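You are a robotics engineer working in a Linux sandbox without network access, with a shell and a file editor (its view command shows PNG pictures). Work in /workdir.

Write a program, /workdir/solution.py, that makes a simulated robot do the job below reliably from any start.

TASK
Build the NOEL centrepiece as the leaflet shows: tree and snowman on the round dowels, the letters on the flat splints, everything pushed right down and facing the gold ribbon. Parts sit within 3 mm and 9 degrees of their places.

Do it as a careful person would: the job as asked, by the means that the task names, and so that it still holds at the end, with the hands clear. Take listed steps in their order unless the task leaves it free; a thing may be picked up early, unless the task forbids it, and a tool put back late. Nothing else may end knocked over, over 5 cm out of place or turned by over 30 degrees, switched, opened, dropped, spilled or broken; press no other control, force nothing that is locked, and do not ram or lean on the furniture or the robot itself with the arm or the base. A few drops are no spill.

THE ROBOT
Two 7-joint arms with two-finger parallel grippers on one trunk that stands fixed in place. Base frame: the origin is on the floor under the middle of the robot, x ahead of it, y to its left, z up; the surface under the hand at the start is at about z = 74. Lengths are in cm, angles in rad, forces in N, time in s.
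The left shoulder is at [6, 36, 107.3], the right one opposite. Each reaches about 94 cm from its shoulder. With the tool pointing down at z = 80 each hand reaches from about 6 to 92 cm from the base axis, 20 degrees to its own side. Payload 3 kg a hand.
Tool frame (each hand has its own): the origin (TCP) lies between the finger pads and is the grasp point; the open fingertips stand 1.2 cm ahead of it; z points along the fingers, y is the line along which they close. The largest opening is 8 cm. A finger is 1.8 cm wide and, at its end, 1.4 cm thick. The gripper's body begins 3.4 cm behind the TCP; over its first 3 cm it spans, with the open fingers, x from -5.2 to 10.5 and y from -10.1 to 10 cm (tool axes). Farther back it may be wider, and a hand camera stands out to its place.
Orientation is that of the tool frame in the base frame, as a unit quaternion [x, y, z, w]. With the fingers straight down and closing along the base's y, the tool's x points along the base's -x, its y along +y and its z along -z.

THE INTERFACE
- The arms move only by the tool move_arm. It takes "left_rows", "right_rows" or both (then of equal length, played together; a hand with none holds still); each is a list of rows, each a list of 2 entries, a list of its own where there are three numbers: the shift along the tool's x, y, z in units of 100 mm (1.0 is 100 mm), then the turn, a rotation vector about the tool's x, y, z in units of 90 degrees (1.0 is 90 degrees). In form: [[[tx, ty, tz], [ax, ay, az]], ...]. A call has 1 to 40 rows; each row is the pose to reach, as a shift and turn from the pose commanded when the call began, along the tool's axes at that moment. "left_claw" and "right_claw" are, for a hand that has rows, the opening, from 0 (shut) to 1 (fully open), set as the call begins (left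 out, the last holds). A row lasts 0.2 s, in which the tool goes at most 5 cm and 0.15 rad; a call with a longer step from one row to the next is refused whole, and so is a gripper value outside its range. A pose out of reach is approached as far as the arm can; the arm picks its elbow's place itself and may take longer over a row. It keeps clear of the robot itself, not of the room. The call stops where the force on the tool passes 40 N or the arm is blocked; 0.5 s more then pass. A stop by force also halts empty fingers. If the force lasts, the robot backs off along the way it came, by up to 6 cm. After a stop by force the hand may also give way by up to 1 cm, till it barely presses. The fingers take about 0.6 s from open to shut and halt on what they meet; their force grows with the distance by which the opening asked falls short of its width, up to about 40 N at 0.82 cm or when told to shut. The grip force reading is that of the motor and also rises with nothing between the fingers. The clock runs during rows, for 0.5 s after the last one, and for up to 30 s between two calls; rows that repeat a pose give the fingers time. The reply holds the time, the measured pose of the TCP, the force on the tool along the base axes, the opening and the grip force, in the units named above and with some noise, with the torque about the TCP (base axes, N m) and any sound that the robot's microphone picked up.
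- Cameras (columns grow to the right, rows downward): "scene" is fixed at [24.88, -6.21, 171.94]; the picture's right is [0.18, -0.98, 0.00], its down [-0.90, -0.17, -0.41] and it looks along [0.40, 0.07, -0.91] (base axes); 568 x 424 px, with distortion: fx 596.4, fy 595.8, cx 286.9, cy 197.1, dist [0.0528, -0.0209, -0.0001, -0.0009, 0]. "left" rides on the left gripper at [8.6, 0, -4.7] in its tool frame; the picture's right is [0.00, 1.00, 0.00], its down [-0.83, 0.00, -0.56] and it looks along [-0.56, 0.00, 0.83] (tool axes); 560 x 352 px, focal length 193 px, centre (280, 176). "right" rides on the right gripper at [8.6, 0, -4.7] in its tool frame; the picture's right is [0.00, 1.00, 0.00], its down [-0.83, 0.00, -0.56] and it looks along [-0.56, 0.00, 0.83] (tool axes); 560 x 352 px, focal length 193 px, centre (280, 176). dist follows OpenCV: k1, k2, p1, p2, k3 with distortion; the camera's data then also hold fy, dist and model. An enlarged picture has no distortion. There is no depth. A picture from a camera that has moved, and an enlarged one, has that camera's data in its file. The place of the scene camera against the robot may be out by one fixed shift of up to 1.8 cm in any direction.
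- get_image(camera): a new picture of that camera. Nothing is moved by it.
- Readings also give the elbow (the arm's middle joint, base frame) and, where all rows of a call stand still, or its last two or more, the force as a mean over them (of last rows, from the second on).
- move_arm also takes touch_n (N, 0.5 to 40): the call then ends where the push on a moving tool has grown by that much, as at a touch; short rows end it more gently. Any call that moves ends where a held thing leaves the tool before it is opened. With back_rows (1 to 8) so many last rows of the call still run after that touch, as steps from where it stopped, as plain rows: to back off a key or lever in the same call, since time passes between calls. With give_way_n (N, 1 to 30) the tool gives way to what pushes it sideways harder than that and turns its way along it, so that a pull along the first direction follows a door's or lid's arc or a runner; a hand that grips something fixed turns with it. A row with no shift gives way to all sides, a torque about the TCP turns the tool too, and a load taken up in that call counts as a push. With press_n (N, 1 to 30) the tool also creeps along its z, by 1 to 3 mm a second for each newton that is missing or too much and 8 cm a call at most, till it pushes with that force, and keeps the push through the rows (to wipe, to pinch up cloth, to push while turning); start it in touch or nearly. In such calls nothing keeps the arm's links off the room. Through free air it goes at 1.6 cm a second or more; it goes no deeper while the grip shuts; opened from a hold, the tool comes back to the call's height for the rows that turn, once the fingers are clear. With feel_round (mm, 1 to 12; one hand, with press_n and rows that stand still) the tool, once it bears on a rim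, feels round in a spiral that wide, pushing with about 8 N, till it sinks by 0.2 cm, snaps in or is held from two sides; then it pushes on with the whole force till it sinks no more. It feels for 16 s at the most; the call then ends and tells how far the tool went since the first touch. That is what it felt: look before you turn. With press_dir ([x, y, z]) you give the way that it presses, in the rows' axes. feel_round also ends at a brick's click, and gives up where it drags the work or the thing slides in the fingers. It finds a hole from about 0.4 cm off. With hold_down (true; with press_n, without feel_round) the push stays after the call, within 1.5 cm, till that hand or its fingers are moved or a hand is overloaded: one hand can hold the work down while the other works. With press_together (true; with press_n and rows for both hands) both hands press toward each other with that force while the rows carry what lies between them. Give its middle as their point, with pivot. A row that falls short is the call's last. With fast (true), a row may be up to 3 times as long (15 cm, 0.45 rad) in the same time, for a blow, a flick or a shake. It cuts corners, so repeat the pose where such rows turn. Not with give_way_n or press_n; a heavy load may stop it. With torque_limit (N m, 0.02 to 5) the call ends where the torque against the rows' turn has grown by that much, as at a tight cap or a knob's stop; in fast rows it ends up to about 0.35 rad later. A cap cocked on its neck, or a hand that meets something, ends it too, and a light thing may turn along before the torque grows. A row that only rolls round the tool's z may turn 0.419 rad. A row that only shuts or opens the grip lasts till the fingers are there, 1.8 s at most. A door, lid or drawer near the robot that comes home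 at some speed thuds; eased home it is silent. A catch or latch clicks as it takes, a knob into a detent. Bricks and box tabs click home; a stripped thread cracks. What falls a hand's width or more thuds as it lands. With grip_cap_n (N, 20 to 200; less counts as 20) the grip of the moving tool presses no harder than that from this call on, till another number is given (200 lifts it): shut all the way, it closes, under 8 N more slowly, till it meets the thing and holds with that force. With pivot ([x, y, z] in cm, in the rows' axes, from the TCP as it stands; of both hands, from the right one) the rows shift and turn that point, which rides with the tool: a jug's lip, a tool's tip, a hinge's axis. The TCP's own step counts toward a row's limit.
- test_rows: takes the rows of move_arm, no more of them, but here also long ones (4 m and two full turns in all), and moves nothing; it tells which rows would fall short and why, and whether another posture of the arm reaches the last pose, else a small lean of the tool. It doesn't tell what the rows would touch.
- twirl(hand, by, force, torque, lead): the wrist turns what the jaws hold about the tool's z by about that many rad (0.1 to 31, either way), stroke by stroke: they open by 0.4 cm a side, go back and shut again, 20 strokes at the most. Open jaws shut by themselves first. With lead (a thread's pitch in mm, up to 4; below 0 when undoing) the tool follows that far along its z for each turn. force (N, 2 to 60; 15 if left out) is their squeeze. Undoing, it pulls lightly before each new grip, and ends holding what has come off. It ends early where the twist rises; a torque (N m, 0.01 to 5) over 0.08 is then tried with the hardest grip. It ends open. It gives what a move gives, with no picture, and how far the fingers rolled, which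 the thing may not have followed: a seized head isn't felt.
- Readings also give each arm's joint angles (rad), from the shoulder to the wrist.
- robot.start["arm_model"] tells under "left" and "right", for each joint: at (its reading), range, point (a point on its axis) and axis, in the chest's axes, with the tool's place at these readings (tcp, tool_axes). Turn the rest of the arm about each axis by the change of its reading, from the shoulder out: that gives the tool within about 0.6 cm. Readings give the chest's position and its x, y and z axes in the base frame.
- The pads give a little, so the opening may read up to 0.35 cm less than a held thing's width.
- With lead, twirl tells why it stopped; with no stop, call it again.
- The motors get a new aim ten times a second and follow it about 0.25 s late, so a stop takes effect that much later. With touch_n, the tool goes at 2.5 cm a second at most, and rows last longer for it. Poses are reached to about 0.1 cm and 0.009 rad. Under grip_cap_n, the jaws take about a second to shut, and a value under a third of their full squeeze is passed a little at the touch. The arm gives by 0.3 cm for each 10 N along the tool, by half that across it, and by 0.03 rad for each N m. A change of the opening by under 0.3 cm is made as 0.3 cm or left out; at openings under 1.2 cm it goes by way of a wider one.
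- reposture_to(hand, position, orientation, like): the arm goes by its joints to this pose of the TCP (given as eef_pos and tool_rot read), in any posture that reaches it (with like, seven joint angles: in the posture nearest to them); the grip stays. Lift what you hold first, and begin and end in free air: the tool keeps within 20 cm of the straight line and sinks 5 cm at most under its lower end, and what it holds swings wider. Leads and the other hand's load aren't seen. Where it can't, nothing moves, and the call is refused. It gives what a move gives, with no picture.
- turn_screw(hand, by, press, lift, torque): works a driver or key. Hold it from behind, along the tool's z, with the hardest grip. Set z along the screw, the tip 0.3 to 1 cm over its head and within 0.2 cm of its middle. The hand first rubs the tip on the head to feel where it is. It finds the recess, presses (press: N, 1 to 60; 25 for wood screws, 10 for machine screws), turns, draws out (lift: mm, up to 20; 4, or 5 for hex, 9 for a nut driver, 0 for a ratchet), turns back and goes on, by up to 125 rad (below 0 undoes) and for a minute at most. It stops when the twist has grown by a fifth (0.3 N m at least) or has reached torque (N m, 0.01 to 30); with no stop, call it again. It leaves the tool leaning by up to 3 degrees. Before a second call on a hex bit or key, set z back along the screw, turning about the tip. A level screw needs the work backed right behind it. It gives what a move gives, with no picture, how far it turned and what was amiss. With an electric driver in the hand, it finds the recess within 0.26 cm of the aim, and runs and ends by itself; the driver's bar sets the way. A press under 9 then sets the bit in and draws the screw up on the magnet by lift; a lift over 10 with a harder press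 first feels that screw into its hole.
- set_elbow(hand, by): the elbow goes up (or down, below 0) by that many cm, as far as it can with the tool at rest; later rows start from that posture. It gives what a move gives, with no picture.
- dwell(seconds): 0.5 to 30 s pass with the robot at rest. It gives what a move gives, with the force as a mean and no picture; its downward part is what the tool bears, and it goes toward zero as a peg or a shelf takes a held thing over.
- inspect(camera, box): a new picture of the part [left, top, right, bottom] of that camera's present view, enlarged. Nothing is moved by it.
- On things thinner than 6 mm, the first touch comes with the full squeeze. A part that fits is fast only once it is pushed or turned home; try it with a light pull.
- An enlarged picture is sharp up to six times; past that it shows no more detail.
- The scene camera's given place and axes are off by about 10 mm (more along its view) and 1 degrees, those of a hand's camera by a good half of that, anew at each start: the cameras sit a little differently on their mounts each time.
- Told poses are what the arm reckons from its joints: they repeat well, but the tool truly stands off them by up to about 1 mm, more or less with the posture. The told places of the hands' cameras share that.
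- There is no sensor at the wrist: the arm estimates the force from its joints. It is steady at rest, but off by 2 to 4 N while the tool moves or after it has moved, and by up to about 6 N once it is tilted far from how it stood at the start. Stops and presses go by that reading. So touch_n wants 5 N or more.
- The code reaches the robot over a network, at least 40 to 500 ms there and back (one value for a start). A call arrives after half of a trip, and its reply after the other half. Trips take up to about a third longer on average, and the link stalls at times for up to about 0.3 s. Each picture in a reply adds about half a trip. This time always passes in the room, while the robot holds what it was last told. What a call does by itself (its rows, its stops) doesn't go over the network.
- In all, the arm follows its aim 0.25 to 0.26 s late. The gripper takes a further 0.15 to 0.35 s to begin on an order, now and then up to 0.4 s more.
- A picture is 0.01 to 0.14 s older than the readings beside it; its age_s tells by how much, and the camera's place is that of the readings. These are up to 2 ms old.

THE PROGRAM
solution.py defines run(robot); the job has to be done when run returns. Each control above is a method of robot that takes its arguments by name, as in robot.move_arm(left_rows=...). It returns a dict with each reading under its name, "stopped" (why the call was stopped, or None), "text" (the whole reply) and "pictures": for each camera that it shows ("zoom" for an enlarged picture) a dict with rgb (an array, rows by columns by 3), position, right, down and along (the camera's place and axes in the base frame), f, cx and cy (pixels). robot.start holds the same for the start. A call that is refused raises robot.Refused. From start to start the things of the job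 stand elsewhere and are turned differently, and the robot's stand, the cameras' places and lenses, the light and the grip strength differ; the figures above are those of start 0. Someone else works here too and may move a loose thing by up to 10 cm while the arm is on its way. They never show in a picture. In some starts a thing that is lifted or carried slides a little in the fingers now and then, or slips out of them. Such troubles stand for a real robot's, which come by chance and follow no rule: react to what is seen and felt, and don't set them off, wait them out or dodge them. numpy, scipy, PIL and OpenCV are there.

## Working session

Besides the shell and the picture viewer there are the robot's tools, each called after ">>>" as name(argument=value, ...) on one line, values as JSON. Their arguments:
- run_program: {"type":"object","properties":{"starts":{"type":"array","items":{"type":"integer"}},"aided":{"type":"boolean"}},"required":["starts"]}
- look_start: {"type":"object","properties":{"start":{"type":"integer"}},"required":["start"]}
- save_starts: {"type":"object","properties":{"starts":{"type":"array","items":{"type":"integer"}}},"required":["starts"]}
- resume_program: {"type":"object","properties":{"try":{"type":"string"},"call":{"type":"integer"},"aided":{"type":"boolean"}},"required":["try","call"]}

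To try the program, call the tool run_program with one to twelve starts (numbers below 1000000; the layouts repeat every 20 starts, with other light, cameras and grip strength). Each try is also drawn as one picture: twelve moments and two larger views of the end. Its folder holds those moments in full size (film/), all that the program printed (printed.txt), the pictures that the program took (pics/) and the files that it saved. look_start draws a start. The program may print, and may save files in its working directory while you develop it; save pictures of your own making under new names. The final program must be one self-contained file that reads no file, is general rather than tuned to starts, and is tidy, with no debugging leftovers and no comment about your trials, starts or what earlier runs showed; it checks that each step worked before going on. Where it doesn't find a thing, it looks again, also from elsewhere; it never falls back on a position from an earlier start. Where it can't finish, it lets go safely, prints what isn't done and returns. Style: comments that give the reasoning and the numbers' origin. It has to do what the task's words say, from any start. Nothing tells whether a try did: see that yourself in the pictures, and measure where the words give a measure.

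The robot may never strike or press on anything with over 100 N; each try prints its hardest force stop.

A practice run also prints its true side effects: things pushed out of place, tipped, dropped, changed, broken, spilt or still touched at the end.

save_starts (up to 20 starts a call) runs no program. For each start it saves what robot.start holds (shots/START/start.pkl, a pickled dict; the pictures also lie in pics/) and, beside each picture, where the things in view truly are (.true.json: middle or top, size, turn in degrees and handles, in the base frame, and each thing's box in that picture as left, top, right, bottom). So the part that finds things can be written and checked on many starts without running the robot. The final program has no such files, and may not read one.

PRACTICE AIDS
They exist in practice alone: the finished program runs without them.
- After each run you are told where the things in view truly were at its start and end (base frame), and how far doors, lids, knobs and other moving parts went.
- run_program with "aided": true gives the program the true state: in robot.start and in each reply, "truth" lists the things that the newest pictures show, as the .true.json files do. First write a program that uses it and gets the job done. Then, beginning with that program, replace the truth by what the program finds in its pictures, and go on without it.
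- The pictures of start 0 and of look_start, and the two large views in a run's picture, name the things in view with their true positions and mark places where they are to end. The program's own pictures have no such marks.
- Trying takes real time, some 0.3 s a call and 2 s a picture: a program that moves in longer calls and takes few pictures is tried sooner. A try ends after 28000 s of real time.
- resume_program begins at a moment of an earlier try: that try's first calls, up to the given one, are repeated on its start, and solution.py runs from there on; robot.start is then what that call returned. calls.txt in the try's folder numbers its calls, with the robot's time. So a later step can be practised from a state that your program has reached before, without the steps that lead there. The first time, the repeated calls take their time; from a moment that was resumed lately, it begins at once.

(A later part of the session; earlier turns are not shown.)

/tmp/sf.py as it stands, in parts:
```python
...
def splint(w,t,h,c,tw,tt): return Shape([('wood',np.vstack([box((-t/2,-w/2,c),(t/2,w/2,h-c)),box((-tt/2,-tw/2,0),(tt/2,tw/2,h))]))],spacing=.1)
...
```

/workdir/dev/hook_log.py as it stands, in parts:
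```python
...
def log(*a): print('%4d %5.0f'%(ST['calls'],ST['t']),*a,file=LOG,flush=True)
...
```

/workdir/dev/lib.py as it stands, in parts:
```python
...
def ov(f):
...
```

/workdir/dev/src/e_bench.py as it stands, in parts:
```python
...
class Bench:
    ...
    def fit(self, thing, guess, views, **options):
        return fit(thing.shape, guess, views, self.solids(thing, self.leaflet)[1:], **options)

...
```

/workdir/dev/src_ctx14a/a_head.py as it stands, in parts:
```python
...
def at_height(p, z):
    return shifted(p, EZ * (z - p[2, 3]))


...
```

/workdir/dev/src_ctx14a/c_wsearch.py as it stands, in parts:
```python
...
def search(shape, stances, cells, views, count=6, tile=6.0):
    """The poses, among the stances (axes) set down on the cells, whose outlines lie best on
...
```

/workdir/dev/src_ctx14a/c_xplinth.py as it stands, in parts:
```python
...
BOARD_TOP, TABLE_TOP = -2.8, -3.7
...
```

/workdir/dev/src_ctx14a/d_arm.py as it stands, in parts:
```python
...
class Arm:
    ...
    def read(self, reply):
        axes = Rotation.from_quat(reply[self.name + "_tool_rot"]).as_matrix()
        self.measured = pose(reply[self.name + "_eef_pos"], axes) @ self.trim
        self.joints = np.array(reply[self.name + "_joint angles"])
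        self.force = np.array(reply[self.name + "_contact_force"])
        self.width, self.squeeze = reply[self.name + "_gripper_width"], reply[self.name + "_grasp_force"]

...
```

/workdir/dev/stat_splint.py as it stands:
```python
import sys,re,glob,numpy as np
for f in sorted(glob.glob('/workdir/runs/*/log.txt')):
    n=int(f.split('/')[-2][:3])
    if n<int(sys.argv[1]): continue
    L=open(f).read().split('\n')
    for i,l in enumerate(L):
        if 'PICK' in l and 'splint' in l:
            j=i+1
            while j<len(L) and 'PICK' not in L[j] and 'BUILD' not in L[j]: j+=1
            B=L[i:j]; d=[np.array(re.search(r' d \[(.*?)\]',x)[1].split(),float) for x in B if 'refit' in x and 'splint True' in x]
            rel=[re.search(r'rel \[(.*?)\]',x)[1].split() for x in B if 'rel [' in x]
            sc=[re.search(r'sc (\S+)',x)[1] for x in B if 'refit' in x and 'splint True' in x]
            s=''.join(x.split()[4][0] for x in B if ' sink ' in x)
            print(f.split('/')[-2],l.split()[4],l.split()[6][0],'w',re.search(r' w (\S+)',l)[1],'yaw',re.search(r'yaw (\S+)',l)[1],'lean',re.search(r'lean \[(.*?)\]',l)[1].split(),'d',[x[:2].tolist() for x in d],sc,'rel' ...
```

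```bash
cd /workdir/dev; cat src/d_arm.py; cat > stat_drop.py <<'E'
import sys,re,glob,numpy as np
n_tries=0;picks=0
for f in sorted(glob.glob('/workdir/runs/*/log.txt')):
    n=int(f.split('/')[-2][:3])
    if n<int(sys.argv[1]): continue
    L=open(f).read().split('\n'); 
    try: out=open(f.replace('log.txt','printed.txt')).read()
    except Exception: continue
    if not any('BUILD 0 ' in l for l in L): continue
    n_tries+=1; picks+=sum('PICK' in l for l in L)
    for i,l in enumerate(L):
        if 'MISHAP step' in l and ('left the tool' in l or 'not in the hand' in l):
            p=[x for x in L[:i] if 'PICK' in x][-1]; st=[x for x in L[max(0,i-8):i] if 'left the tool [' in x]
            fd=[x for x in L[i:i+12] if 'find:' in x or 'PUT AWAY' in x]
            print(f.split('/')[-2],re.search(r'PICK (.*?) (left|right)',p)[1],'w',re.search(r' w (\S+)',p)[1],re.search(r'tool \[.*?\] (\[.*?\])',st[-1])[1] if st else '', '->',re.sub(r'.*found|cpu.*','',fd[0])[:60] if fd else '','BUILT' if 'is built' in out else 'FAIL')
print(n_tries,picks)
E
python3 stat_drop.py 36
```

```text
# ---------------------------------------------------------------- the arms

DOWN = np.diag([-1.0, 1.0, -1.0])  # fingers straight down, closing along the base's y
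# A hand camera in its tool frame, from the robot's data. Columns: right, down, along.
MOUNT = pose((8.58, 0, -4.63), np.array([[0, 1, 0], [-0.8268, 0, -0.5625], [-0.5625, 0, 0.8268]]).T)
CAMERA_F, CAMERA_SIZE = 193.4, (560, 352)
FULL_OPENING, MOST_ROWS = 8.0, 40
STEEPEST = 1.1  # leaning further at the table, the hand would bring the forearm down among the things
UNTWISTED = [0, -0.8, 0, 2.65, 0, 1.3, 0]  # joint angles with the hand pointing down near the shoulder

Load = namedtuple("Load", "part grip pose")  # what a hand holds, how, and its pose in the tool frame


class Mishap(Exception):
    """A step did not go as planned."""


def tool_pose(place, yaw=0.0, lean=(0, 0, 0)):
    """The tool pointing down, turned by yaw about the vertical, then leaned by a rotation vector."""
    return pose(place, turn(lean) @ turn(EZ * yaw) @ DOWN)


def yaw_and_lean(tool):
    lean = swing(-EZ, tool[:3, 2])
    flat = turn(-lean) @ tool[:3, :3] @ DOWN
    return np.arctan2(flat[1, 0], flat[0, 0]), lean


class Arm:
    """One arm with its camera. Rows are relative to the commanded pose, which no reading
    gives, so that pose is tracked here as the aim."""

    def __init__(self, robot, name, both):
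        self.robot, self.name, self.both = robot, name, both
        self.side = 1 if name == "left" else -1
        self.shoulder = np.array([6.0, 36.0 * self.side, 107.3])
        self.mount, self.gains = MOUNT, np.ones(3)  # the camera's true mount and white, once calibrated
        self.trim = np.eye(4)  # from the TCP's reading to the TCP that goes with the camera's told place
        self.load = None
        self.read(robot.start)
        self.aim = self.measured

    def read(self, reply):
        axes = Rotation.from_quat(reply[self.name + "_tool_rot"]).as_matrix()
        self.measured = pose(reply[self.name + "_eef_pos"], axes) @ self.trim
        self.joints = np.array(reply[self.name + "_joint angles"])
        self.force = np.array(reply[self.name + "_contact_force"])
        self.width, self.squeeze = reply[self.name + "_gripper_width"], reply[self.name + "_grasp_force"]

    def wrist_yaw(self, tool):
        """The tool's yaw, unwrapped to what the last joint can reach, and the margin to that
        joint's stops. The joint reads about the yaw less the bearing from the shoulder, and
        runs from -3.65 to 2.08 rad (mirrored in the two arms)."""
        away = tool[:3, 3] - self.shoulder
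        middle = np.arctan2(away[1], away[0]) - self.side * 0.785
        off = wrap(yaw_and_lean(tool)[0] - middle)
        return middle + off, 2.86 - abs(off)

    def stretch(self, tool):
        """How far the wrist is from the shoulder. By the arm's model it lies 21 cm behind the TCP
        and 8.8 cm off the tool's axis, on the arm's side."""
        away = apply(tool, EZ * -21) - self.shoulder
        return np.hypot(away @ tool[:3, 2], np.linalg.norm(np.cross(away, tool[:3, 2])) - 8.8)

    def strain(self, tool, steepest=STEEPEST, leeway=0.5):
        """A cost for leaning the tool and for nearing a joint's stop. The elbow is straight at a stretch
        of 72 cm and shut at 21; there the arm swings into a posture that reaches less."""
        margin, lean, stretch = self.wrist_yaw(tool)[1], np.arccos(np.clip(-tool[2, 2], -1, 1)), self.stretch(tool)
        if margin < 0.1 or lean > steepest or not 23 < stretch < 70:
            return np.inf
        return (2 * max(leeway - margin, 0) - 0.02 * margin + 0.1 * max(stretch - 60, 28 - stretch, 0) + 0.01 * stretch
                + 1.5 * lean ** 2)

    def between(self, start, goals, step=4.0, turn_step=0.13):
        """Poses on straight lines from start through the goals, turning the way round that the wrist allows."""
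        poses = []
        for a, b in zip([start, *goals], goals):
            ends = np.array([(*p[:3, 3], self.wrist_yaw(p)[0], *yaw_and_lean(p)[1]) for p in (a, b)])
            change = ends[1] - ends[0]
            angle = abs(change[3]) + np.linalg.norm(change[4:])
            count = int(np.ceil(max(np.linalg.norm(change[:3]) / step, angle / turn_step, 1e-6)))
            poses += [tool_pose(v[:3], v[3], v[4:]) for v in np.linspace(*ends, count + 1)[1:]]
        return poses

    def rows(self, poses):
        rows, turned = [], np.zeros(3)
        for step in (self.trim @ inverse(self.aim) @ p @ inverse(self.trim) for p in poses):
            # Past half a turn, the rotation vector has to run on rather than flip.
            short = rotvec_of(step)
            turned = min((short, short - 2 * np.pi * unit(short)), key=lambda v: np.linalg.norm(v - turned))
            rows.append([list(step[:3, 3] / 10), list(turned / (np.pi / 2))])
        return {self.name + "_rows": rows}

    def reaches(self, *goals, least_stretch=22.5):
        """Whether the arm can follow straight lines through the goals."""
        if min(map(self.stretch, self.between(self.aim, goals, 3, 0.3))) < min(least_stretch, self.stretch(self.aim)):
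            return False
        try:
            return "fall short" not in self.robot.test_rows(**self.rows(self.between(self.aim, goals, 20, 0.7)))["text"]
        except self.robot.Refused:
            return False

    def twist(self):
        """Where the upper arm passes the vertical, the joints at its two ends wind up against each other,
        by up to about 0.8 rad; a long lean does that to the forearm. Wound up, they meet their stops early."""
        return np.abs(self.joints[[2, 4]]).max()

    def untwist(self, goal):
        """Goes to a pose in free air by the joints, with the elbow up."""
        told = goal @ inverse(self.trim)
        try:
            reply = self.robot.reposture_to(hand=self.name, position=list(told[:3, 3]), like=UNTWISTED,
                                            orientation=list(Rotation.from_matrix(told[:3, :3]).as_quat()))
        except self.robot.Refused:
            return
        for arm in self.both:
            arm.read(reply)
            arm.aim = arm.measured

    def play(self, poses, **options):
        """One call through the poses. Returns why it stopped, or None."""
        try:
            reply = self.robot.move_arm(**self.rows(poses), **options)
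        except self.robot.Refused as refusal:
            raise Mishap(f"a move was refused ({refusal})")
        for arm in self.both:
            arm.read(reply)
            # After a stop, and at rest in free air, the commanded pose is the measured one.
            if reply["stopped"] or gap(poses[0], poses[-1])[0] > 2 and "touch_n" not in options:
                arm.aim = arm.measured
            elif arm is self:
                arm.aim = poses[-1]
        distance, angle = gap(poses[-1], self.measured)
        return reply["stopped"] or ("the arm fell short" if distance > 1 or angle > 0.05 else None)

    def attempt(self, *goals, step=4.0, opening=None, **options):
        """Moves along straight lines through the goals. Returns why it stopped, or None."""
        if opening is not None:
            options[self.name + "_claw"] = float(opening / FULL_OPENING)
        poses = [*self.between(self.aim, goals, step), goals[-1]]  # the repeat lets it settle
        alarms = 0
        while poses:
            why = self.play(poses[:MOST_ROWS], **options)
            if not why:
                poses = poses[MOST_ROWS:]
            elif "left the tool" in why and alarms < 3 and (not self.load or self.holds()):
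                # Foam that settles in the jaws is reported as lost, too: go on from here.
                nearest = np.argmin([np.dot(gap(self.aim, p), (1, 10)) for p in poses[:MOST_ROWS]])
                poses, alarms = self.between(self.aim, [*poses[nearest + 1:], poses[-1]], step), alarms + 1
            else:
                return why
        return None

    def move(self, *goals, **options):
        why = self.attempt(*goals, **options)
        if why:
            raise Mishap(why)

    def wait(self):
        self.read(self.robot.dwell(seconds=0.5))

    def claw(self, opening, cap=200, rest=2):
        """Sets the fingers, which start up to 0.75 s late and take up to 1 s. Returns whether they
        came to rest for that many half seconds: on foam they overshoot and may hunt."""
        self.play([self.aim] * 4, **{self.name + "_claw": float(opening / FULL_OPENING)}, grip_cap_n=cap)
        widths = [self.width]
        for _ in range(3 * rest):
            self.wait()
            widths.append(self.width)
            if len(widths) > rest and np.ptp(widths[-rest - 1:]) < 0.08:
                return True
        return False

    def close(self, opening, width):
        """Closes on a width to an opening, or shut. Returns whether the fingers came to rest."""
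        # Closing, they may stop 1.5 mm past their aim; opening, they don't. So a slight squash is reached from below.
        if 0 < width - opening < 0.2:
            self.claw(opening - 0.35)
        # Only the wooden sticks are under 1 cm. With the full squeeze, a jam is felt before they slip.
        return self.claw(opening, rest=5) if opening else self.claw(0, cap=200 if width < 1 else 20)

    def holds(self):
        """Whether the fingers press on something. Empty, they read under 0.3 N unless they are shut."""
        for _ in range(3):
            if self.squeeze > 0.6 and self.width > 0.08:
                return True
            self.wait()
        return False

    def view(self, reply, camera):
        """The view in a reply. Hand and eye have to agree, so the readings are trimmed to it."""
        view = View(reply["pictures"][camera], self)
        change = inverse(self.measured) @ view.tool
        self.trim, self.aim, self.measured = squared(self.trim @ change), squared(self.aim @ change), view.tool
        return view

    def picture(self, points=None):
        """A picture, enlarged to the given points if there are any."""
        if points is None:
            return self.view(self.robot.get_image(camera=self.name), self.name)
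        seen = apply(inverse(self.measured @ self.mount), points)
        size = np.array(CAMERA_SIZE, float)
        pixels = np.clip(CAMERA_F * seen[:, :2] / np.maximum(seen[:, 2:], 1) + size / 2, 0, size)
        low, high = pixels.min(0), pixels.max(0)
        half = size / 2 * np.clip(((high - low) / size).max(), 1 / 6, 1)  # sharp up to six times
        middle = np.clip((low + high) / 2, half, size - half)
        window = [int(round(v)) for v in (*(middle - half), *(middle + half))]
        return self.view(self.robot.inspect(camera=self.name, box=window), "zoom")

    def panorama(self):
        """The camera's whole view at twice the size, from its four quarters."""
        width, height = CAMERA_SIZE[0] // 2, CAMERA_SIZE[1] // 2
        quarters = [self.robot.inspect(camera=self.name, box=[x, y, x + width, y + height])["pictures"]["zoom"]
                    for y in (0, height) for x in (0, width)]
        return View({**quarters[0], "rgb": stitch([quarter["rgb"] for quarter in quarters])}, self)
039_start36 the L's splint w 0.8 [45.71, 9.43, 87.49] ->  [("the L's splint", [45.5, 26.6, 75.1], 88)]  FAIL
039_start38 the E w 2.0  ->  [('the E', [34.7, -13.7, 75.8], 90)]  FAIL
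039_start40 the N w 2.0 [48.0, 0.11, 105.05] ->  [('the N', [45.4, -13.3, 74.8], 90)]  FAIL
044_start22 the small tier w 3.6 [40.91, 10.85, 77.09] ->  [('the small tier', [41.5, 10.1, 75.8], 0)]  FAIL
044_start28 the smallest tier w 2.6 [52.84, 21.12, 90.41] ->  [('the smallest tier', [50.4, 25.7, 75.8], 0)]  FAIL
046_start43 the E w 2.0  ->  [('the E', [58.8, -31.9, 77.8], 0)]  BUILT
046_start44 the N w 2.0  ->  [('the N', [43.7, -7.4, 80.1], 90)]  FAIL
046_start45 the N w 2.0  ->  [('the N', [37.0, 19.0, 77.3], 90)]  BUILT
046_start45 the O w 2.0  ->  []  BUILT
046_start46 the E w 2.0  ->  [('the E', [48.1, -9.0, 78.6], 90)]  FAIL
046_start47 the N w 2.0 [34.31, 7.33, 90.43] ->  [('the N', [30.3, 6.4, 75.7], 90)]  BUILT
046_start48 the E w 2.0 [54.73, -28.39, 81.08] ->  [('the E', [55.2, -17.6, 77.0], 90)]  BUILT
048_start49 the E's splint w 0.3 [40.37, 11.79, 93.11] ->  [("the E's splint", [39.3, 14.7, 77.6], 39)]  BUILT
048_start50 the body w 5.0 [75.33, -25.02, 79.62] ->  [('the body', [75.3, -24.8, 76.2], 0)]  BUILT
048_start52 the N w 2.0 [52.03, -26.07, 80.7] ->  [('the N', [53.9, -25.9, 78.0], 0)]  BUILT
048_start52 the E w 2.0 [42.22, -29.74, 91.33] ->  [('the E', [42.0, -31.0, 78.0], 0)]  BUILT
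049_start57 the O w 2.0 [38.39, -7.2, 90.98] ->  [('the O', [33.1, -8.6, 75.5], 102)]  FAIL
049_start57 the O w 5.1 [54.0, 0.1, 104.98] ->  [('the O', [55.1, -3.1, 75.6], 90)]  FAIL
049_start59 the E w 2.0  ->  [('the E', [32.2, -36.4, 78.0], 0)]  BUILT
049_start62 the N w 2.0 [56.66, -44.23, 83.06] ->  [('the N', [58.0, -44.1, 77.9], 0)]  BUILT
050_start67 the small tier w 3.6 [32.63, 34.33, 76.22] ->  [('the small tier', [33.4, 34.8, 74.9], 0)]  BUILT
050_start67 the N w 2.0  ->  [('the N', [48.0, -39.0, 78.0], 0)]  BUILT
050_start71 the head w 3.9 [54.01, -0.02, 105.06] ->  []  FAIL
050_start72 the hat w 2.2 [67.83, -26.99, 79.56] ->  [('the hat', [65.7, -30.8, 75.8], 0)]  FAIL
051_start75 the body w 5.0 [54.35, -7.56, 90.91] ->  [('the body', [58.1, -9.7, 77.2], 115)]  FAIL
051_start79 the L w 1.6 [43.2, -22.82, 80.38] ->  [('the L', [42.2, -21.8, 78.0], 0)]  BUILT
051_start80 the O w 2.0  ->  [('the O', [56.2, -25.3, 78.0], 0)]  BUILT
052_start83 the body w 5.0 [75.39, -7.51, 80.5] ->  [('the body', [75.6, -7.5, 77.2], 0)]  BUILT
052_start84 the L w 1.6  ->  [('the L', [51.1, -27.7, 77.9], 0)]  FAIL
052_start86 the E w 2.0  ->  [('the E', [35.7, -38.7, 77.9], 0)]  BUILT
054_start90 the L w 1.6  ->  [('the L', [54.7, -17.2, 77.9], 0)]  BUILT
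054_start94 the N w 2.0  ->  [('the N', [56.5, -35.5, 77.9], 0)]  FAIL
054_start94 the E w 2.0 [41.4, -28.42, 91.43] ->  [('the E', [45.6, -31.5, 77.2], 90)]  FAIL
054_start95 the small tier w 3.6 [55.65, 18.76, 90.41] ->  [('the small tier', [55.5, 19.3, 75.7], 0)]  BUILT
054_start95 the smallest tier w 2.6 [48.6, 8.58, 90.8] ->  [('the smallest tier', [47.1, 11.2, 75.7], 0)]  BUILT
054_start95 the hat w 3.4 [49.16, -16.91, 94.7] ->  []  BUILT
054_start95 the hat w 3.4 [54.13, 0.02, 104.96] ->  [('the hat', [61.8, -7.0, 75.6], 180)]  BUILT
057_start102 the N w 2.0 [45.79, -16.37, 95.29] ->  []  FAIL
057_start103 the L w 1.6  ->  [('the L', [62.8, -18.7, 77.9], 0)]  BUILT
057_start97 the L w 1.6  -> 1219  1335 PUT AWAY BUILT
82 1617
```

```bash
cd /workdir/dev; cat > stat_seen.py <<'E'
import sys,re,glob,numpy as np,collections
R=collections.defaultdict(list)
for f in sorted(glob.glob('/workdir/runs/*/log.txt')):
    n=int(f.split('/')[-2][:3])
    if n<int(sys.argv[1]): continue
    L=open(f).read().split('\n'); p=None
    for i,l in enumerate(L):
        if 'PICK' in l: p=l
        if ' sink 0.55' in l and p and re.search(r'PICK the [NOEL] ',p):
            m=re.search(r'PICK the (\S) (\S+) .* w (\S+) .*at \[(.*?)\].* to .* yaw (\S+) lean \[(.*?)\]',p); h=re.search(r'sc (\S+) seen (\d+)',L[i-1])
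            if h: R[(m[1],m[3],int(round(float(m[5])/90)*90),' '.join(m[4].split()[1:2]),' '.join(m[6].replace('-0.','0').replace('.','').split()))].append('%s/%s%s'%(h[2],h[1][1:],'' if 'True' in l else 'F'))
for k in sorted(R): print(k,' '.join(R[k]))
E
python3 stat_seen.py 48
```

```text
('E', '2.0', -90, '0.', '-12 0') 11/.91 10/.96
('E', '2.0', -90, '1.4', '-12 0') 6/.88 7/.99 7/.96 7/.68
('E', '2.0', 90, '-1.4', '-24 0') 14/.96 17/.94
('E', '2.0', 90, '0.', '-12 0') 16/.89 16/.90 16/.99 18/.92 18/.89 18/.81 20/.91 29/.90 16/.90 16/.94 15/.96 19/.89 20/.89 18/.95 21/.85 18/.96 15/.93 16/.95 18/.89 19/.92 20/.95 17/.94 16/.88
('E', '2.0', 90, '0.', '-24 0') 19/.76
('E', '2.0', 90, '1.4', '0 0') 15/.92 16/.97 16/.89 20/.92 16/.96 17/.93 18/.93 16/.96 18/.90 16/.95 16/.95 17/.97 16/.95
('E', '2.0', 90, '1.4', '12 0') 11/.87 14/.99
('L', '1.6', -180, '1.4', '0 -12') 5/.70 9/.50 21/.97 5/.96 10/.57 21/.80 24/.79 25/.88 19/.94 22/.77
('L', '1.6', 0, '1.4', '0 -12') 25/.99 23/.96 24/.96 25/.94 24/.98 23/.94 24/.98 25/.97 25/.97 25/.98 25/.96 24/.97 25/.98 24/.97 24/.98 21/.93 24/.97 23/.95 25/.97
('L', '1.6', 0, '1.4', '0 -36') 22/.97 23/.98
('L', '1.6', 0, '1.4', '0 0') 25/.95 25/.97 23/.97 26/.95
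('L', '1.6', 180, '1.4', '0 -12') 21/.93 2/.99 22/.82 12/.92 19/.93 18/.85 17/.93 18/.91 1/.00 18/.87
('L', '1.6', 180, '1.4', '0 -24') 20/.98
('N', '2.0', -90, '0.', '-24 0') 17/.99 16/.98 17/.99 16/.96 22/.99 17/.96 17/.95
('N', '2.0', 90, '0.', '-24 0') 16/.96 16/.97 16/.98 17/.99 16/.97 14/.96 16/.99 15/.00 16/.99 14/.00 16/.97 14/.99 17/.98 15/.97 14/.00 15/.98 14/.99 17/.97 15/.99 15/.98 17/.98 16/.99 18/.99 16/.95 14/.96 17/.98 14/.99 14/.99 17/.98 16/.98 14/.97 17/.96 17/.99F 17/.99 16/.95 14/.98 18/.99 13/.98 14/.99 14/.95
('N', '2.0', 90, '0.', '-36 0') 16/.99
('O', '2.0', 90, '-0.8', '0 0') 16/.99 18/.99
('O', '2.0', 90, '-0.8', '12 0') 16/.95F 16/.98 16/.94 16/.91 16/.97 15/.00 16/.99 16/.99 16/.95 16/.97 15/.99 16/.98 16/.95 16/.97 16/.96 16/.96 15/.97 16/.99 16/.99 15/.94
('O', '2.0', 90, '0.', '12 0') 17/.97 17/.97 17/.98 17/.97 17/.98 17/.97 17/.97 17/.98
('O', '2.0', 90, '0.8', '0 0') 16/.98 16/.99 17/.98 16/.99 17/.98 16/.99 17/.00 16/.99 15/.99
('O', '2.0', 90, '0.8', '12 0') 15/.99 15/.96 16/.96 15/.99 15/.99 16/.99F 16/.99 16/.98 15/.94 16/.96
```

```bash
cd /workdir/dev; cat src/f_plan.py src/d_hand.py
```

```text
# ---------------------------------------------------------------- choosing a grip

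# Start and goal are the part's poses. The hand opens to `opening`, and lets go `rise` over the goal.
# A plan whose goal is its start only takes the part up, to pass it to the other hand.
Plan = namedtuple("Plan", "cost arm part grip opening start goal rise")
TOUCH, GAP = 0.25, 0.18  # the hand keeps at least this far from things: sideways, and over them
LET_GO = 0.3  # how far each finger opens past a part to let it go
STAND_OFF = 18  # a hand that has drawn back so far is clear of the other one, however that is turned
MEETING = (54, 0, 105)  # between the shoulders, and half a palm's length over the finished tree


def crowding(relief, points):
    """A cost for coming close to things."""
    return sum(cost for berth, cost in ((0.5, 1.0), (0.75, 0.4), (1.25, 0.2)) if relief.rise(points, berth) > 0)


def trail(points, step):
    """Points of a hand, with where they are as it comes or leaves along its fingers."""
    return np.vstack([points - EZ * step * k for k in range(3)])


def by_cost(plans):
    return sorted((plan for plan in plans if plan.cost < np.inf), key=lambda plan: plan.cost)


class Planner:
    """Weighs the ways to take one part from one pose to another."""

    def __init__(self, bench, arms, part, *without):
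        self.bench, self.arms, self.part = bench, arms, part
        self.around = bench.relief(part, *without)
        self.hands, self.releases, self.seatings = {}, {}, {}

    def hand(self, tool, *openings):
        if openings not in self.hands:
            self.hands[openings] = hand_points(*openings)
        return apply(tool, self.hands[openings])

    def has_room(self, tool, grip, opening, itself, margin=1.0):
        """Whether the hand can get round the part and close, with a share of its usual margins."""
        points, closed = self.hand(tool, opening), self.hand(tool, grip.width)
        return max(self.around.rise(points, margin * TOUCH), self.around.rise(closed, 0), itself.rise(points, 0)) < -margin * GAP

    def grasps(self, start, grips):
        """A plan to take the part up from a pose, for each arm and each of the grips that has room."""
        itself, found = Relief([(self.part.shape, start)], 0), []
        for grip in grips:
            tool, options = start @ grip.tool, []
            for room, cost in ((0.7, 0), (0.4, 0.5)) if -tool[2, 2] > np.cos(STEEPEST) else ():
                opening = min(grip.width + 2 * room, FULL_OPENING)
                if self.has_room(tool, grip, opening, itself):
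                    options.append((grip.cost + cost + crowding(self.around, self.hand(tool, opening)), opening))
            if options:
                cost, opening = min(options)
                found += [Plan(cost + arm.strain(tool), arm, self.part, grip, opening, start, start, 0) for arm in self.arms]
        return by_cost(found)

    def release(self, arm, tool, grip, slide):
        """The cost of letting go with the tool at a pose, and how far it has to stay above that."""
        key = (np.round(tool, 2) + 0.0).tobytes(), grip.width, slide
        if key not in self.releases:
            points = self.hand(tool, grip.width + 2 * LET_GO)
            rise = max(self.around.rise(points, TOUCH) + GAP, self.around.rise(self.hand(tool, grip.width), 0) + GAP, 0)
            cost = 0.1 * rise + crowding(self.around, points + EZ * (rise + GAP)) if rise <= slide else np.inf
            self.releases[key] = {other: (cost + other.strain(shifted(tool, EZ * rise)), rise) for other in self.arms}
        return self.releases[key][arm]

    def plans(self, grasps, goals, slide=0.0):
        """The ways from any of the grasps to any of the goals, the best first."""
        found = []
        for plan, goal in itertools.product(grasps, goals):
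            if -(goal @ plan.grip.tool)[2, 2] > np.cos(STEEPEST):
                cost, rise = self.release(plan.arm, goal @ plan.grip.tool, plan.grip, slide)
                found.append(plan._replace(cost=plan.cost + cost, goal=goal, rise=rise))
        return by_cost(found)

    def seating(self, grasps):
        return self.plans(grasps, self.part.turns(self.bench.seat(self.part)), self.part.slide)

    def to_seat(self, start):
        return self.seating(self.grasps(start, self.part.grips))

    def strokes(self):
        """Lists of plans that turn the part on its peg towards its seat, with room all the way round:
        first those that get there, then those that get less and less far."""
        part = self.part
        seat = min(part.turns(self.bench.seat(part)), key=lambda p: gap(p, part.pose)[1])
        off, slide = wrap(yaw_of(part.pose) - yaw_of(seat)), min(part.slide, (part.pose - seat)[2, 3] + 0.4)
        stages = [self.grasps(part.pose, part.grips)]
        for left in np.linspace(off, 0, int(abs(off) / 0.2) + 2)[1:]:
            stages.append(self.plans(stages[-1], [seat @ pose(axes=turn(EZ * left))], max(slide, 0)))
        return stages[:0:-1]

    def free_spots(self, count=4):
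        """Points on the board with the most room round them, near ones first, 5 cm apart or more."""
        bench = self.bench
        cells = apply(bench.frame, np.mgrid[-8:15:1.0, -34:35:1.0, BOARD_TOP:0:9].reshape(3, -1).T)
        vacant = np.uint8(self.around.grown[0] < cells[0, 2] + 0.1)
        room = cv2.distanceTransform(vacant, cv2.DIST_L2, 5)[tuple(self.around.cells(cells).T)] * Relief.CELL
        merit = np.minimum(room, 7) - 0.1 * np.linalg.norm(cells - self.part.place(), axis=1)
        spots = []
        for k in np.argsort(-merit):
            if room[k] > 4 and len(spots) < count and all(np.linalg.norm(cells[k] - spot) >= 5 for spot in spots):
                spots.append(cells[k])
        return spots

    def stood_on(self, spot):
        """The part standing on a spot, in eight turns."""
        return [self.part.shape.set_on(spot, axes) for axes in turns_about_z(np.eye(3), 8)]

    # ------------------------------------------------------------ where no grip has room

    def ways_out(self):
        """(cost, shift) for the straight ways on which the part can slide, those that end in the open first."""
        points, found = apply(self.part.pose, self.part.shape.skin), []
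        ground = points[:, 2].min()
        for way in lathe([(1, 0)], 16):
            for length in range(1, 3 if self.part.ball else 7):  # a ball would roll out from under the fingers
                moved = points + way * length
                # The table may end a few cm past the board.
                here, there = (self.bench.off_board(p.mean(0)) for p in (points, moved))
                if self.around.rise(moved, 0) > 0.3 or there > max(here, 2.5):
                    break
                tight = sum(self.around.heights(moved, berth).max() > ground + 0.4 for berth in (1, 2, 3))
                falls = self.around.heights(moved).min() < ground - 0.4
                found.append((tight + 1.5 * falls + 0.1 * abs(length - 3), way * length))
        return sorted(found, key=lambda entry: entry[0])

    def touches(self):
        """(cost, arm, tool pose) for the ways to set the shut fingertips on the part, over its weight if they can."""
        itself, found = Relief([(self.part.shape, self.part.pose)], 0), []
        weight = apply(self.part.pose, self.part.shape.skin.mean(0))
        sole = np.mgrid[-0.6:0.7:0.2, -1.2:1.3:0.2, 1.2:2].reshape(3, -1).T  # the fingers' ends, less a rim of 3 mm
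        for shift, yaw, lean in itertools.product(np.mgrid[-1.2:1.3:0.6, -1.2:1.3:0.6, :1].reshape(3, -1).T, ALL_ROUND[::2],
                                                  (0 * EX, *lathe([(0.3, 0)], 4))):
            tool = tool_pose(weight + shift, yaw, lean)
            tool = shifted(tool, EZ * itself.rise(self.hand(tool, 0), 0))
            points = apply(tool, sole)
            bearing = points[points[:, 2] - itself.heights(points) < 0.15]
            if len(bearing) and self.around.rise(self.hand(tool, 0), TOUCH) < 0:
                cost = np.linalg.norm((bearing.mean(0) - weight)[:2]) + 2 / len(bearing) + crowding(self.around, self.hand(tool, 0) + EZ * GAP)
                found += [(cost + arm.strain(tool), arm, tool) for arm in self.arms]
        return sorted((entry for entry in found if entry[0] < np.inf), key=lambda entry: entry[0])

    def sweeps(self, tool, shift):
        """Whether the shut hand has room all along a shift."""
        return all(self.around.rise(self.hand(tool, 0) + share * shift, TOUCH) < 0 for share in np.linspace(0, 1, 5))

    def drags(self):
        """(arm, tool pose, shift) for the ways to drag the part under the fingertips, the best first."""
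        pairs = itertools.product(self.ways_out(), self.touches()[:40])
        for (_, shift), (_, arm, tool) in sorted(pairs, key=lambda pair: pair[0][0] + pair[1][0]):
            if self.sweeps(tool, shift):
                yield arm, tool, shift

    def pushes(self):
        """The same for the ways to push it from behind, in line with its weight and 5 mm over its ground."""
        itself, points = Relief([(self.part.shape, self.part.pose)], 0), apply(self.part.pose, self.part.shape.skin)
        tools = [tool_pose(points.mean(0), yaw, lean) for lean in (0 * EX, *lathe([(0.4, 0)], 4)) for yaw in ALL_ROUND[::3]]
        tools = [shifted(tool, EZ * (points[:, 2].min() + 0.5 - self.hand(tool, 0)[:, 2].min())) for tool in tools]
        for (_, shift), tool in itertools.product(self.ways_out(), tools):
            starts = (shifted(tool, -back * unit(shift)) for back in np.arange(2, 7, 0.25))
            start = next((start for start in starts if itself.rise(self.hand(start, 0), TOUCH) < 0), None)
            if start is not None and self.sweeps(start, shift + 2 * TOUCH * unit(shift)):
                yield min(self.arms, key=lambda arm: arm.strain(start)), start, shift + 2 * TOUCH * unit(shift)

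    # ------------------------------------------------------------ from hand to hand

    def takers(self, giver, grip, held, margin):
        """Plans by which the other hand can take the part out of a grip and seat it, the best first."""
        part, taker = self.part, next(arm for arm in self.arms if arm is not giver)
        if taker not in self.seatings:
            plans = self.seating([Plan(g.cost, taker, part, g, g.width + 1.2, None, None, 0) for g in part.grips])
            self.seatings[taker] = by_cost({id(plan.grip): plan for plan in reversed(plans)}.values())
        fingers = KDTree(trail(finger_points(grip.shut or grip.width, grip.width + 2 * LET_GO), 1.5))
        body = KDTree(trail(HAND_SKIN, 3))
        for plan in self.seatings[taker]:
            tool = held @ plan.grip.tool
            if tool[2, 2] < 0.2:  # the hands come from sides that are about a right angle apart, or more
                tips = apply(tool, trail(finger_points(plan.opening, plan.grip.shut or plan.grip.width), 1.5))
                # Each tool stands 1 mm off its reading, and 0.01 rad, which tells at the palms' ends.
                if not any(np.isfinite(tree.query(points, distance_upper_bound=berth + margin)[0]).any() for tree, points, berth in (
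                        (fingers, tips, 0.25), (body, tips, 0.5), (fingers, apply(tool, HAND_SKIN), 0.5),
                        (body, apply(tool, trail(HAND_SKIN, 3)), 0.6))):
                    if part.shape.distance(apply(plan.grip.tool, trail(hand_points(plan.opening), 1.5))).min() > 0.15:
                        yield plan

    def meetings(self, giver, grip, held, margin=0.0):
        """(cost, the giver's tool pose, the taker's plan) for the ways to meet, the easiest first.
        Each hand points towards the other, so that the arms don't cross."""
        found = []
        for plan in itertools.islice(self.takers(giver, grip, held, margin), 8):
            for lean, bearing, yaw in itertools.product(np.arange(0.3, 1.6, 0.21), (0, 0.4), ALL_ROUND):
                mine = tool_pose(MEETING, yaw, turn(EZ * bearing * giver.side) @ EX * -lean * giver.side)
                theirs = mine @ held @ plan.grip.tool
                if theirs[1, 2] * giver.side > 0.25 and theirs[0, 2] > -0.2:
                    strain = sum(arm.strain(tool @ pose(EZ * -back), 1.6, 0.9)
                                 for arm, tool in ((giver, mine), (plan.arm, theirs)) for back in (0, STAND_OFF))
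                    found.append((plan.cost + 0.15 * strain, mine, plan))
        return sorted((entry for entry in found if entry[0] < np.inf), key=lambda entry: entry[0])

    def relays(self):
        """Plans to take a fallen part up so that the other hand can get at it, the best first."""
        part = self.part
        starts = [part.pose] if part.stances else [part.pose, part.end_for_end(part.pose)]
        plans = by_cost(plan for start in starts if part.fallen() for plan in self.grasps(start, part.spares))
        for margin, plan in itertools.product((0.3, 0), plans[:60]):  # the part may shift as the jaws close
            if self.meetings(plan.arm, plan.grip, inverse(plan.grip.tool), margin):
                yield plan
# ---------------------------------------------------------------- room for the hand

# One finger in the tool frame, its pad's face on y = 0: the tip, then the shank that flares out behind.
FINGER = Shape([("white", box((-0.92, -0.03, -0.9), (0.92, 1.48, 1.2))),
                ("white", np.vstack([box((-0.95, 0.6, -0.9), (0.95, 1.48, -0.89)),
                                     box((-1.1, 1.6, -3.6), (1.1, 2.8, -2.3))]))], spacing=0.15)
PAD_MIDDLE = 0.3  # ahead of the TCP
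# The rest of the hand as it shows in the other hand's camera, grown by 2 mm: the palm's front and
# back, the box beside it, the camera's stalk, the camera and the wrist.
HAND_SKIN = np.vstack([Convex(corners).skin(spacing) for corners, spacing in (
    (box((-2.5, -10.4, -6), (2.5, 10.4, -3.2)), 0.5), (box((-3.2, -10.4, -11), (3.2, 10.4, -5.8)), 0.7),
    (box((-5.4, -1.8, -8.2), (-2.5, 1.8, -4.4)), 0.5), (box((2, -0.9, -9.2), (8, 0.9, -4.8)), 0.5),
    (box((7.1, -2, -8.2), (11.5, 2, -3.4)), 0.5), (lathe([(5.7, -10.8), (7, -28)], 16), 1.0))])


def in_the_way(view, shape):
    """What the hand puts between its camera and a shape: its fingers and what they hold."""
    things = [(FINGER, pose(EY * side * view.opening / 2, turn(EZ * np.pi * (side < 0)))) for side in (1, -1)]
    if view.load and view.load.part.shape is not shape:
        things.append((view.load.part.shape, view.load.pose))
    return [(thing, view.tool @ where) for thing, where in things]


def finger_points(*openings):
    """Points all over the fingers, at each of the openings."""
    return np.vstack([(FINGER.skin + EY * opening / 2) * (1, side, 1) for side in (1, -1) for opening in openings])


def hand_points(*openings):
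    return np.vstack([HAND_SKIN, finger_points(*openings)])


class Relief:
    """How high things stand over each cell of the table. The hand always comes and leaves straight
    down and up, so what is clear of this relief is clear on the way, too."""
    CELL, CORNER, SIZE = 0.125, np.array([10.0, -70.0]), np.array([880, 1120])

    def __init__(self, things, floor):
        heights = np.full(self.SIZE, floor, np.float32)
        for shape, placed in things:
            for piece in shape.pieces:
                corners = self.cells(apply(placed, piece.corners))
                window = tuple(map(slice, corners.min(0), corners.max(0) + 1))
                places = np.moveaxis(np.mgrid[window], 0, -1) * self.CELL + self.CORNER - placed[:2, 3]
                normals = piece.normals @ placed[:3, :3].T
                slopes = np.where(np.abs(normals[:, 2]) < 1e-6, 1e-6, normals[:, 2])
                levels = placed[2, 3] - (places @ normals[:, :2].T + piece.offsets) / slopes
                top, bottom = levels[..., slopes > 0].min(-1), levels[..., slopes < 0].max(-1)
                heights[window] = np.maximum(heights[window], np.where(top > bottom, top, floor))
        self.grown = {0: heights}

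    def cells(self, points):
        return np.clip(np.rint((points[..., :2] - self.CORNER) / self.CELL).astype(int), 0, self.SIZE - 1)

    def heights(self, points, berth=0):
        """The height of the highest thing within a berth of each point, seen from above."""
        if berth not in self.grown:
            size = 2 * round(berth / self.CELL) + 1
            self.grown[berth] = cv2.dilate(self.grown[0], cv2.getStructuringElement(cv2.MORPH_ELLIPSE, (size, size)))
        return self.grown[berth][tuple(self.cells(points).T)]

    def rise(self, points, berth):
        """How far points have to be raised to be clear by a berth; below 0 if they are clear."""
        return (self.heights(points, berth) - points[:, 2]).max()
```

```bash
cd /workdir; python3 dev/stat_splint.py 52 | grep "w 0.8" | tr -d "'" | cut -c1-170
```

```text
052_start81 Ls l w 0.8 yaw 180 lean [-0., -24.] d [[0.02, -0.07], [0.04, -0.01]] [0.96, 0.98] rel [(0.07, -0.01), (0.05, -0.01)] TT
052_start82 Ls l w 0.8 yaw 0 lean [-0., -24.] d [[-0.04, 0.01], [-0.03, 0.03]] [0.97, 0.98] rel [(0.02, -0.11), (-0.01, -0.09)] TT
052_start83 Ls l w 0.8 yaw 0 lean [-0., -24.] d [[0.17, 0.02], [-0.0, -0.0]] [0.95, 0.99] rel [(0.07, -0.1), (-0.03, -0.05)] TT
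052_start84 Ls l w 0.8 yaw -179 lean [-0., -24.] d [[-0.05, -0.1], [0.05, -0.05]] [0.97, 0.99] rel [(0., -0.1), (0., 0.03)] TT
052_start85 Ls l w 0.8 yaw -179 lean [0., -24.] d [[-0.07, -0.06], [0.04, 0.0]] [0.98, 1.00] rel [(0.01, -0.1), (-0.01, -0.08)] TT
052_start86 Ls l w 0.8 yaw -179 lean [0., -24.] d [[-0.09, 0.02], [-0.04, 0.01]] [0.94, 0.92] rel [(-0.03, -0.17), (-0.07, -0.12)] TT
052_start87 Ls l w 0.8 yaw -180 lean [0., -24.] d [[-0.14, -0.07], [0.08, 0.0]] [0.97, 0.95] rel [(-0., -0.1), (-0.05, -0.07)] TT
052_start88 Ls l w 0.8 yaw 180 lean [0., -24.] d [[-0.11, -0.05], [0.02, 0.04]] [0.95, 0.91] rel [(-0., -0.14), (-0.04, -0.1)] TT
054_start89 Ls l w 0.8 yaw 0 lean [-0., -24.] d [[0.0, 0.04], [-0.01, -0.0]] [0.96, 1.00] rel [(0.05, 0.03), (0.02, 0.05)] TT
054_start90 Ls l w 0.8 yaw -179 lean [0., -24.] d [[-0.14, -0.05], [-0.0, 0.0]] [0.97, 0.98] rel [(0.05, -0.08), (0.02, -0.05)] TT
054_start91 Ls l w 0.8 yaw -180 lean [0., -24.] d [[0.16, -0.07], [0.02, -0.03]] [0.96, 0.96] rel [(0.07, -0.03), (0.04, 0.01)] TT
054_start92 Ls l w 0.8 yaw 180 lean [-0., -24.] d [[-0.12, -0.04], [0.02, -0.0]] [0.96, 0.96] rel [(0.06, -0.13), (-0.01, -0.08)] TT
054_start93 Ls l w 0.8 yaw -179 lean [0., -24.] d [[0.02, -0.05], [0.05, 0.01]] [0.96, 0.93] rel [(0.05, -0.03), (0., -0.01)] TT
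054_start94 Ls l w 0.8 yaw -179 lean [0., -24.] d [[0.09, -0.02], [0.06, -0.03]] [0.99, 0.99] rel [(0., 0.02), (-0., 0.02)] TT
054_start95 Ls l w 0.8 yaw 180 lean [0., -24.] d [[-0.04, -0.11], [0.0, 0.02]] [0.98, 0.97] rel [(0.11, -0.05), (0.07, 0.01)] TT
054_start96 Ls l w 0.8 yaw -180 lean [0., -24.] d [[-0.07, -0.06], [0.02, 0.0]] [0.95, 0.98] rel [(0.03, -0.02), (0., -0.)] TT
057_start100 Ls l w 0.8 yaw 1 lean [-0., -24.] d [[0.13, 0.0], [-0.01, -0.02]] [0.90, 1.00] rel [(0., -0.05), (-0.06, -0.)] TT
057_start101 Ls l w 0.8 yaw -180 lean [-0., -24.] d [[-0.0, -0.08], [0.07, -0.01]] [0.98, 0.94] rel [(-0., 0.02), (0.03, 0.03)] TT
057_start102 Ls l w 0.8 yaw 0 lean [-0., -24.] d [[0.24, 0.03], [-0.01, -0.01]] [0.97, 0.97] rel [(0.01, -0.17), (-0.08, -0.12)] TT
057_start103 Ls l w 0.8 yaw 1 lean [0., -24.] d [[0.04, 0.15], [0.01, -0.07]] [0.96, 0.99] rel [(0.06, 0.03), (0.04, 0.03)] TT
057_start104 Ls l w 0.8 yaw -0 lean [0., -24.] d [[0.3, 0.08], [0.05, -0.03]] [0.91, 0.86] rel [(0.02, -0.13), (-0.04, -0.06)] TT
057_start97 Ls l w 0.8 yaw -180 lean [-0., -24.] d [[-0.04, -0.07], [0.07, -0.0]] [0.97, 0.97] rel [(0.03, -0.05), (0., -0.04)] TT
057_start98 Ls r w 0.8 yaw -0 lean [-0., -24.] d [[0.17, -0.09], [-0.09, 0.02]] [0.92, 0.95] rel [(0.05, -0.14), (-0.02, -0.1)] TT
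057_start99 Es l w 0.8 yaw 0 lean [2., -0.] d [[0.0, 0.02], [-0.09, -0.02]] [0.92, 0.99] rel [(0.06, -0.21), (-0., -0.)] TT
057_start99 Ls l w 0.8 yaw -180 lean [-0., -24.] d [[-0.2, -0.01], [-0.02, 0.03]] [0.92, 0.90] rel [(-0.01, -0.06), (-0.06, -0.02)] TT
```

```bash
cd /workdir/dev; cat > t.py <<'E'
exec(open('/workdir/dev/lib.py').read())
opts={'old':(0,(0.3,0.3,0.07)),'z':(1,(0.3,0.3,0.07)),'z.12':(1,(0.12,0.12,0.07)),'z.08':(1,(0.08,0.08,0.1))}
E={k:[] for k in opts}
for d in sorted(glob.glob('/workdir/runs/05[47]*')):
    F=sorted(glob.glob(d+'/ov/*_refit_*splint.pkl')); row={k:[] for k in opts}
    for f,g in zip(F,F[1:]):
        if int(g.split('/')[-1][:3])!=int(f.split('/')[-1][:3])+1: continue
        A,B=ov(f),ov(g); fr=A['frame']; py=round(fr[1,3]/5)*5; px=round((fr[0,3]-0.8)/5)*5+0.8
        ys=py+np.array([31.8,29.2,26.6,24.0]); m=lambda X:(X@[0,0,1.6,1])[:3]
        y=ys[np.abs(ys-m(A['guess'])[1]).argmin()]
        if abs(m(A['guess'])[1]-y)>0.15: continue
        for k,(z,sp) in opts.items():
            X=A['guess']
            if z: X=at_height(X,fr[2,3]+BOARD_TOP)
            for D in (A,B): X,sc,seen=D['bench'].fit(D['part'],X,D['views'],spread=(*sp,0.03,0.03,0.1),slack=0.02)
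            e=m(X)-(px-6.5,y,76.5); E[k].append([*e,sc]); row[k].append(e[:2].round(2).tolist())
    if d[-2:] in ('99','04','96'): [print(d[-3:],k,row[k]) for k in opts]
for k in E: a=np.array(E[k]); print(k,len(a),'rms',np.sqrt((a**2).mean(0)),'max',np.abs(a).max(0))
E
python3 t.py
```

```text
t96 old [[0.04, -0.1], [-0.0, 0.25], [0.03, 0.27], [-0.03, -0.04]]
t96 z [[0.06, 0.06], [0.06, 0.2], [0.02, 0.02], [0.05, -0.04]]
t96 z.12 [[0.05, 0.04], [0.04, 0.02], [0.02, 0.02], [0.02, -0.04]]
t96 z.08 [[0.05, 0.03], [0.04, 0.02], [0.02, 0.02], [0.02, -0.04]]
104 old [[0.06, -0.23], [0.03, -0.41], [0.04, -0.41], [0.38, 0.03]]
104 z [[0.07, -0.14], [0.03, -0.3], [0.05, -0.28], [0.21, 0.03]]
104 z.12 [[0.07, -0.1], [0.04, -0.12], [0.06, -0.12], [0.14, 0.04]]
104 z.08 [[0.07, -0.06], [0.04, -0.05], [0.06, -0.05], [0.08, 0.04]]
t99 old [[0.06, 0.55], [-0.03, -0.07], [0.0, 0.4], [0.05, 0.55], [-0.23, 0.05]]
t99 z [[0.05, 0.21], [-0.01, -0.1], [-0.01, 0.06], [0.04, 0.22], [0.03, 0.04]]
t99 z.12 [[0.04, 0.09], [0.02, 0.06], [-0.01, 0.04], [0.04, 0.1], [-0.01, 0.05]]
t99 z.08 [[0.04, 0.04], [-0.0, 0.1], [-0.01, 0.03], [0.03, 0.06], [-0.01, 0.05]]
old 66 rms [0.088 0.18  0.114 0.887] max [0.381 0.551 0.223 0.998]
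z 66 rms [0.058 0.105 0.077 0.897] max [0.215 0.296 0.129 0.998]
z.12 66 rms [0.052 0.049 0.073 0.902] max [0.143 0.119 0.131 0.998]
z.08 66 rms [0.049 0.035 0.066 0.897] max [0.128 0.099 0.135 0.997]
```

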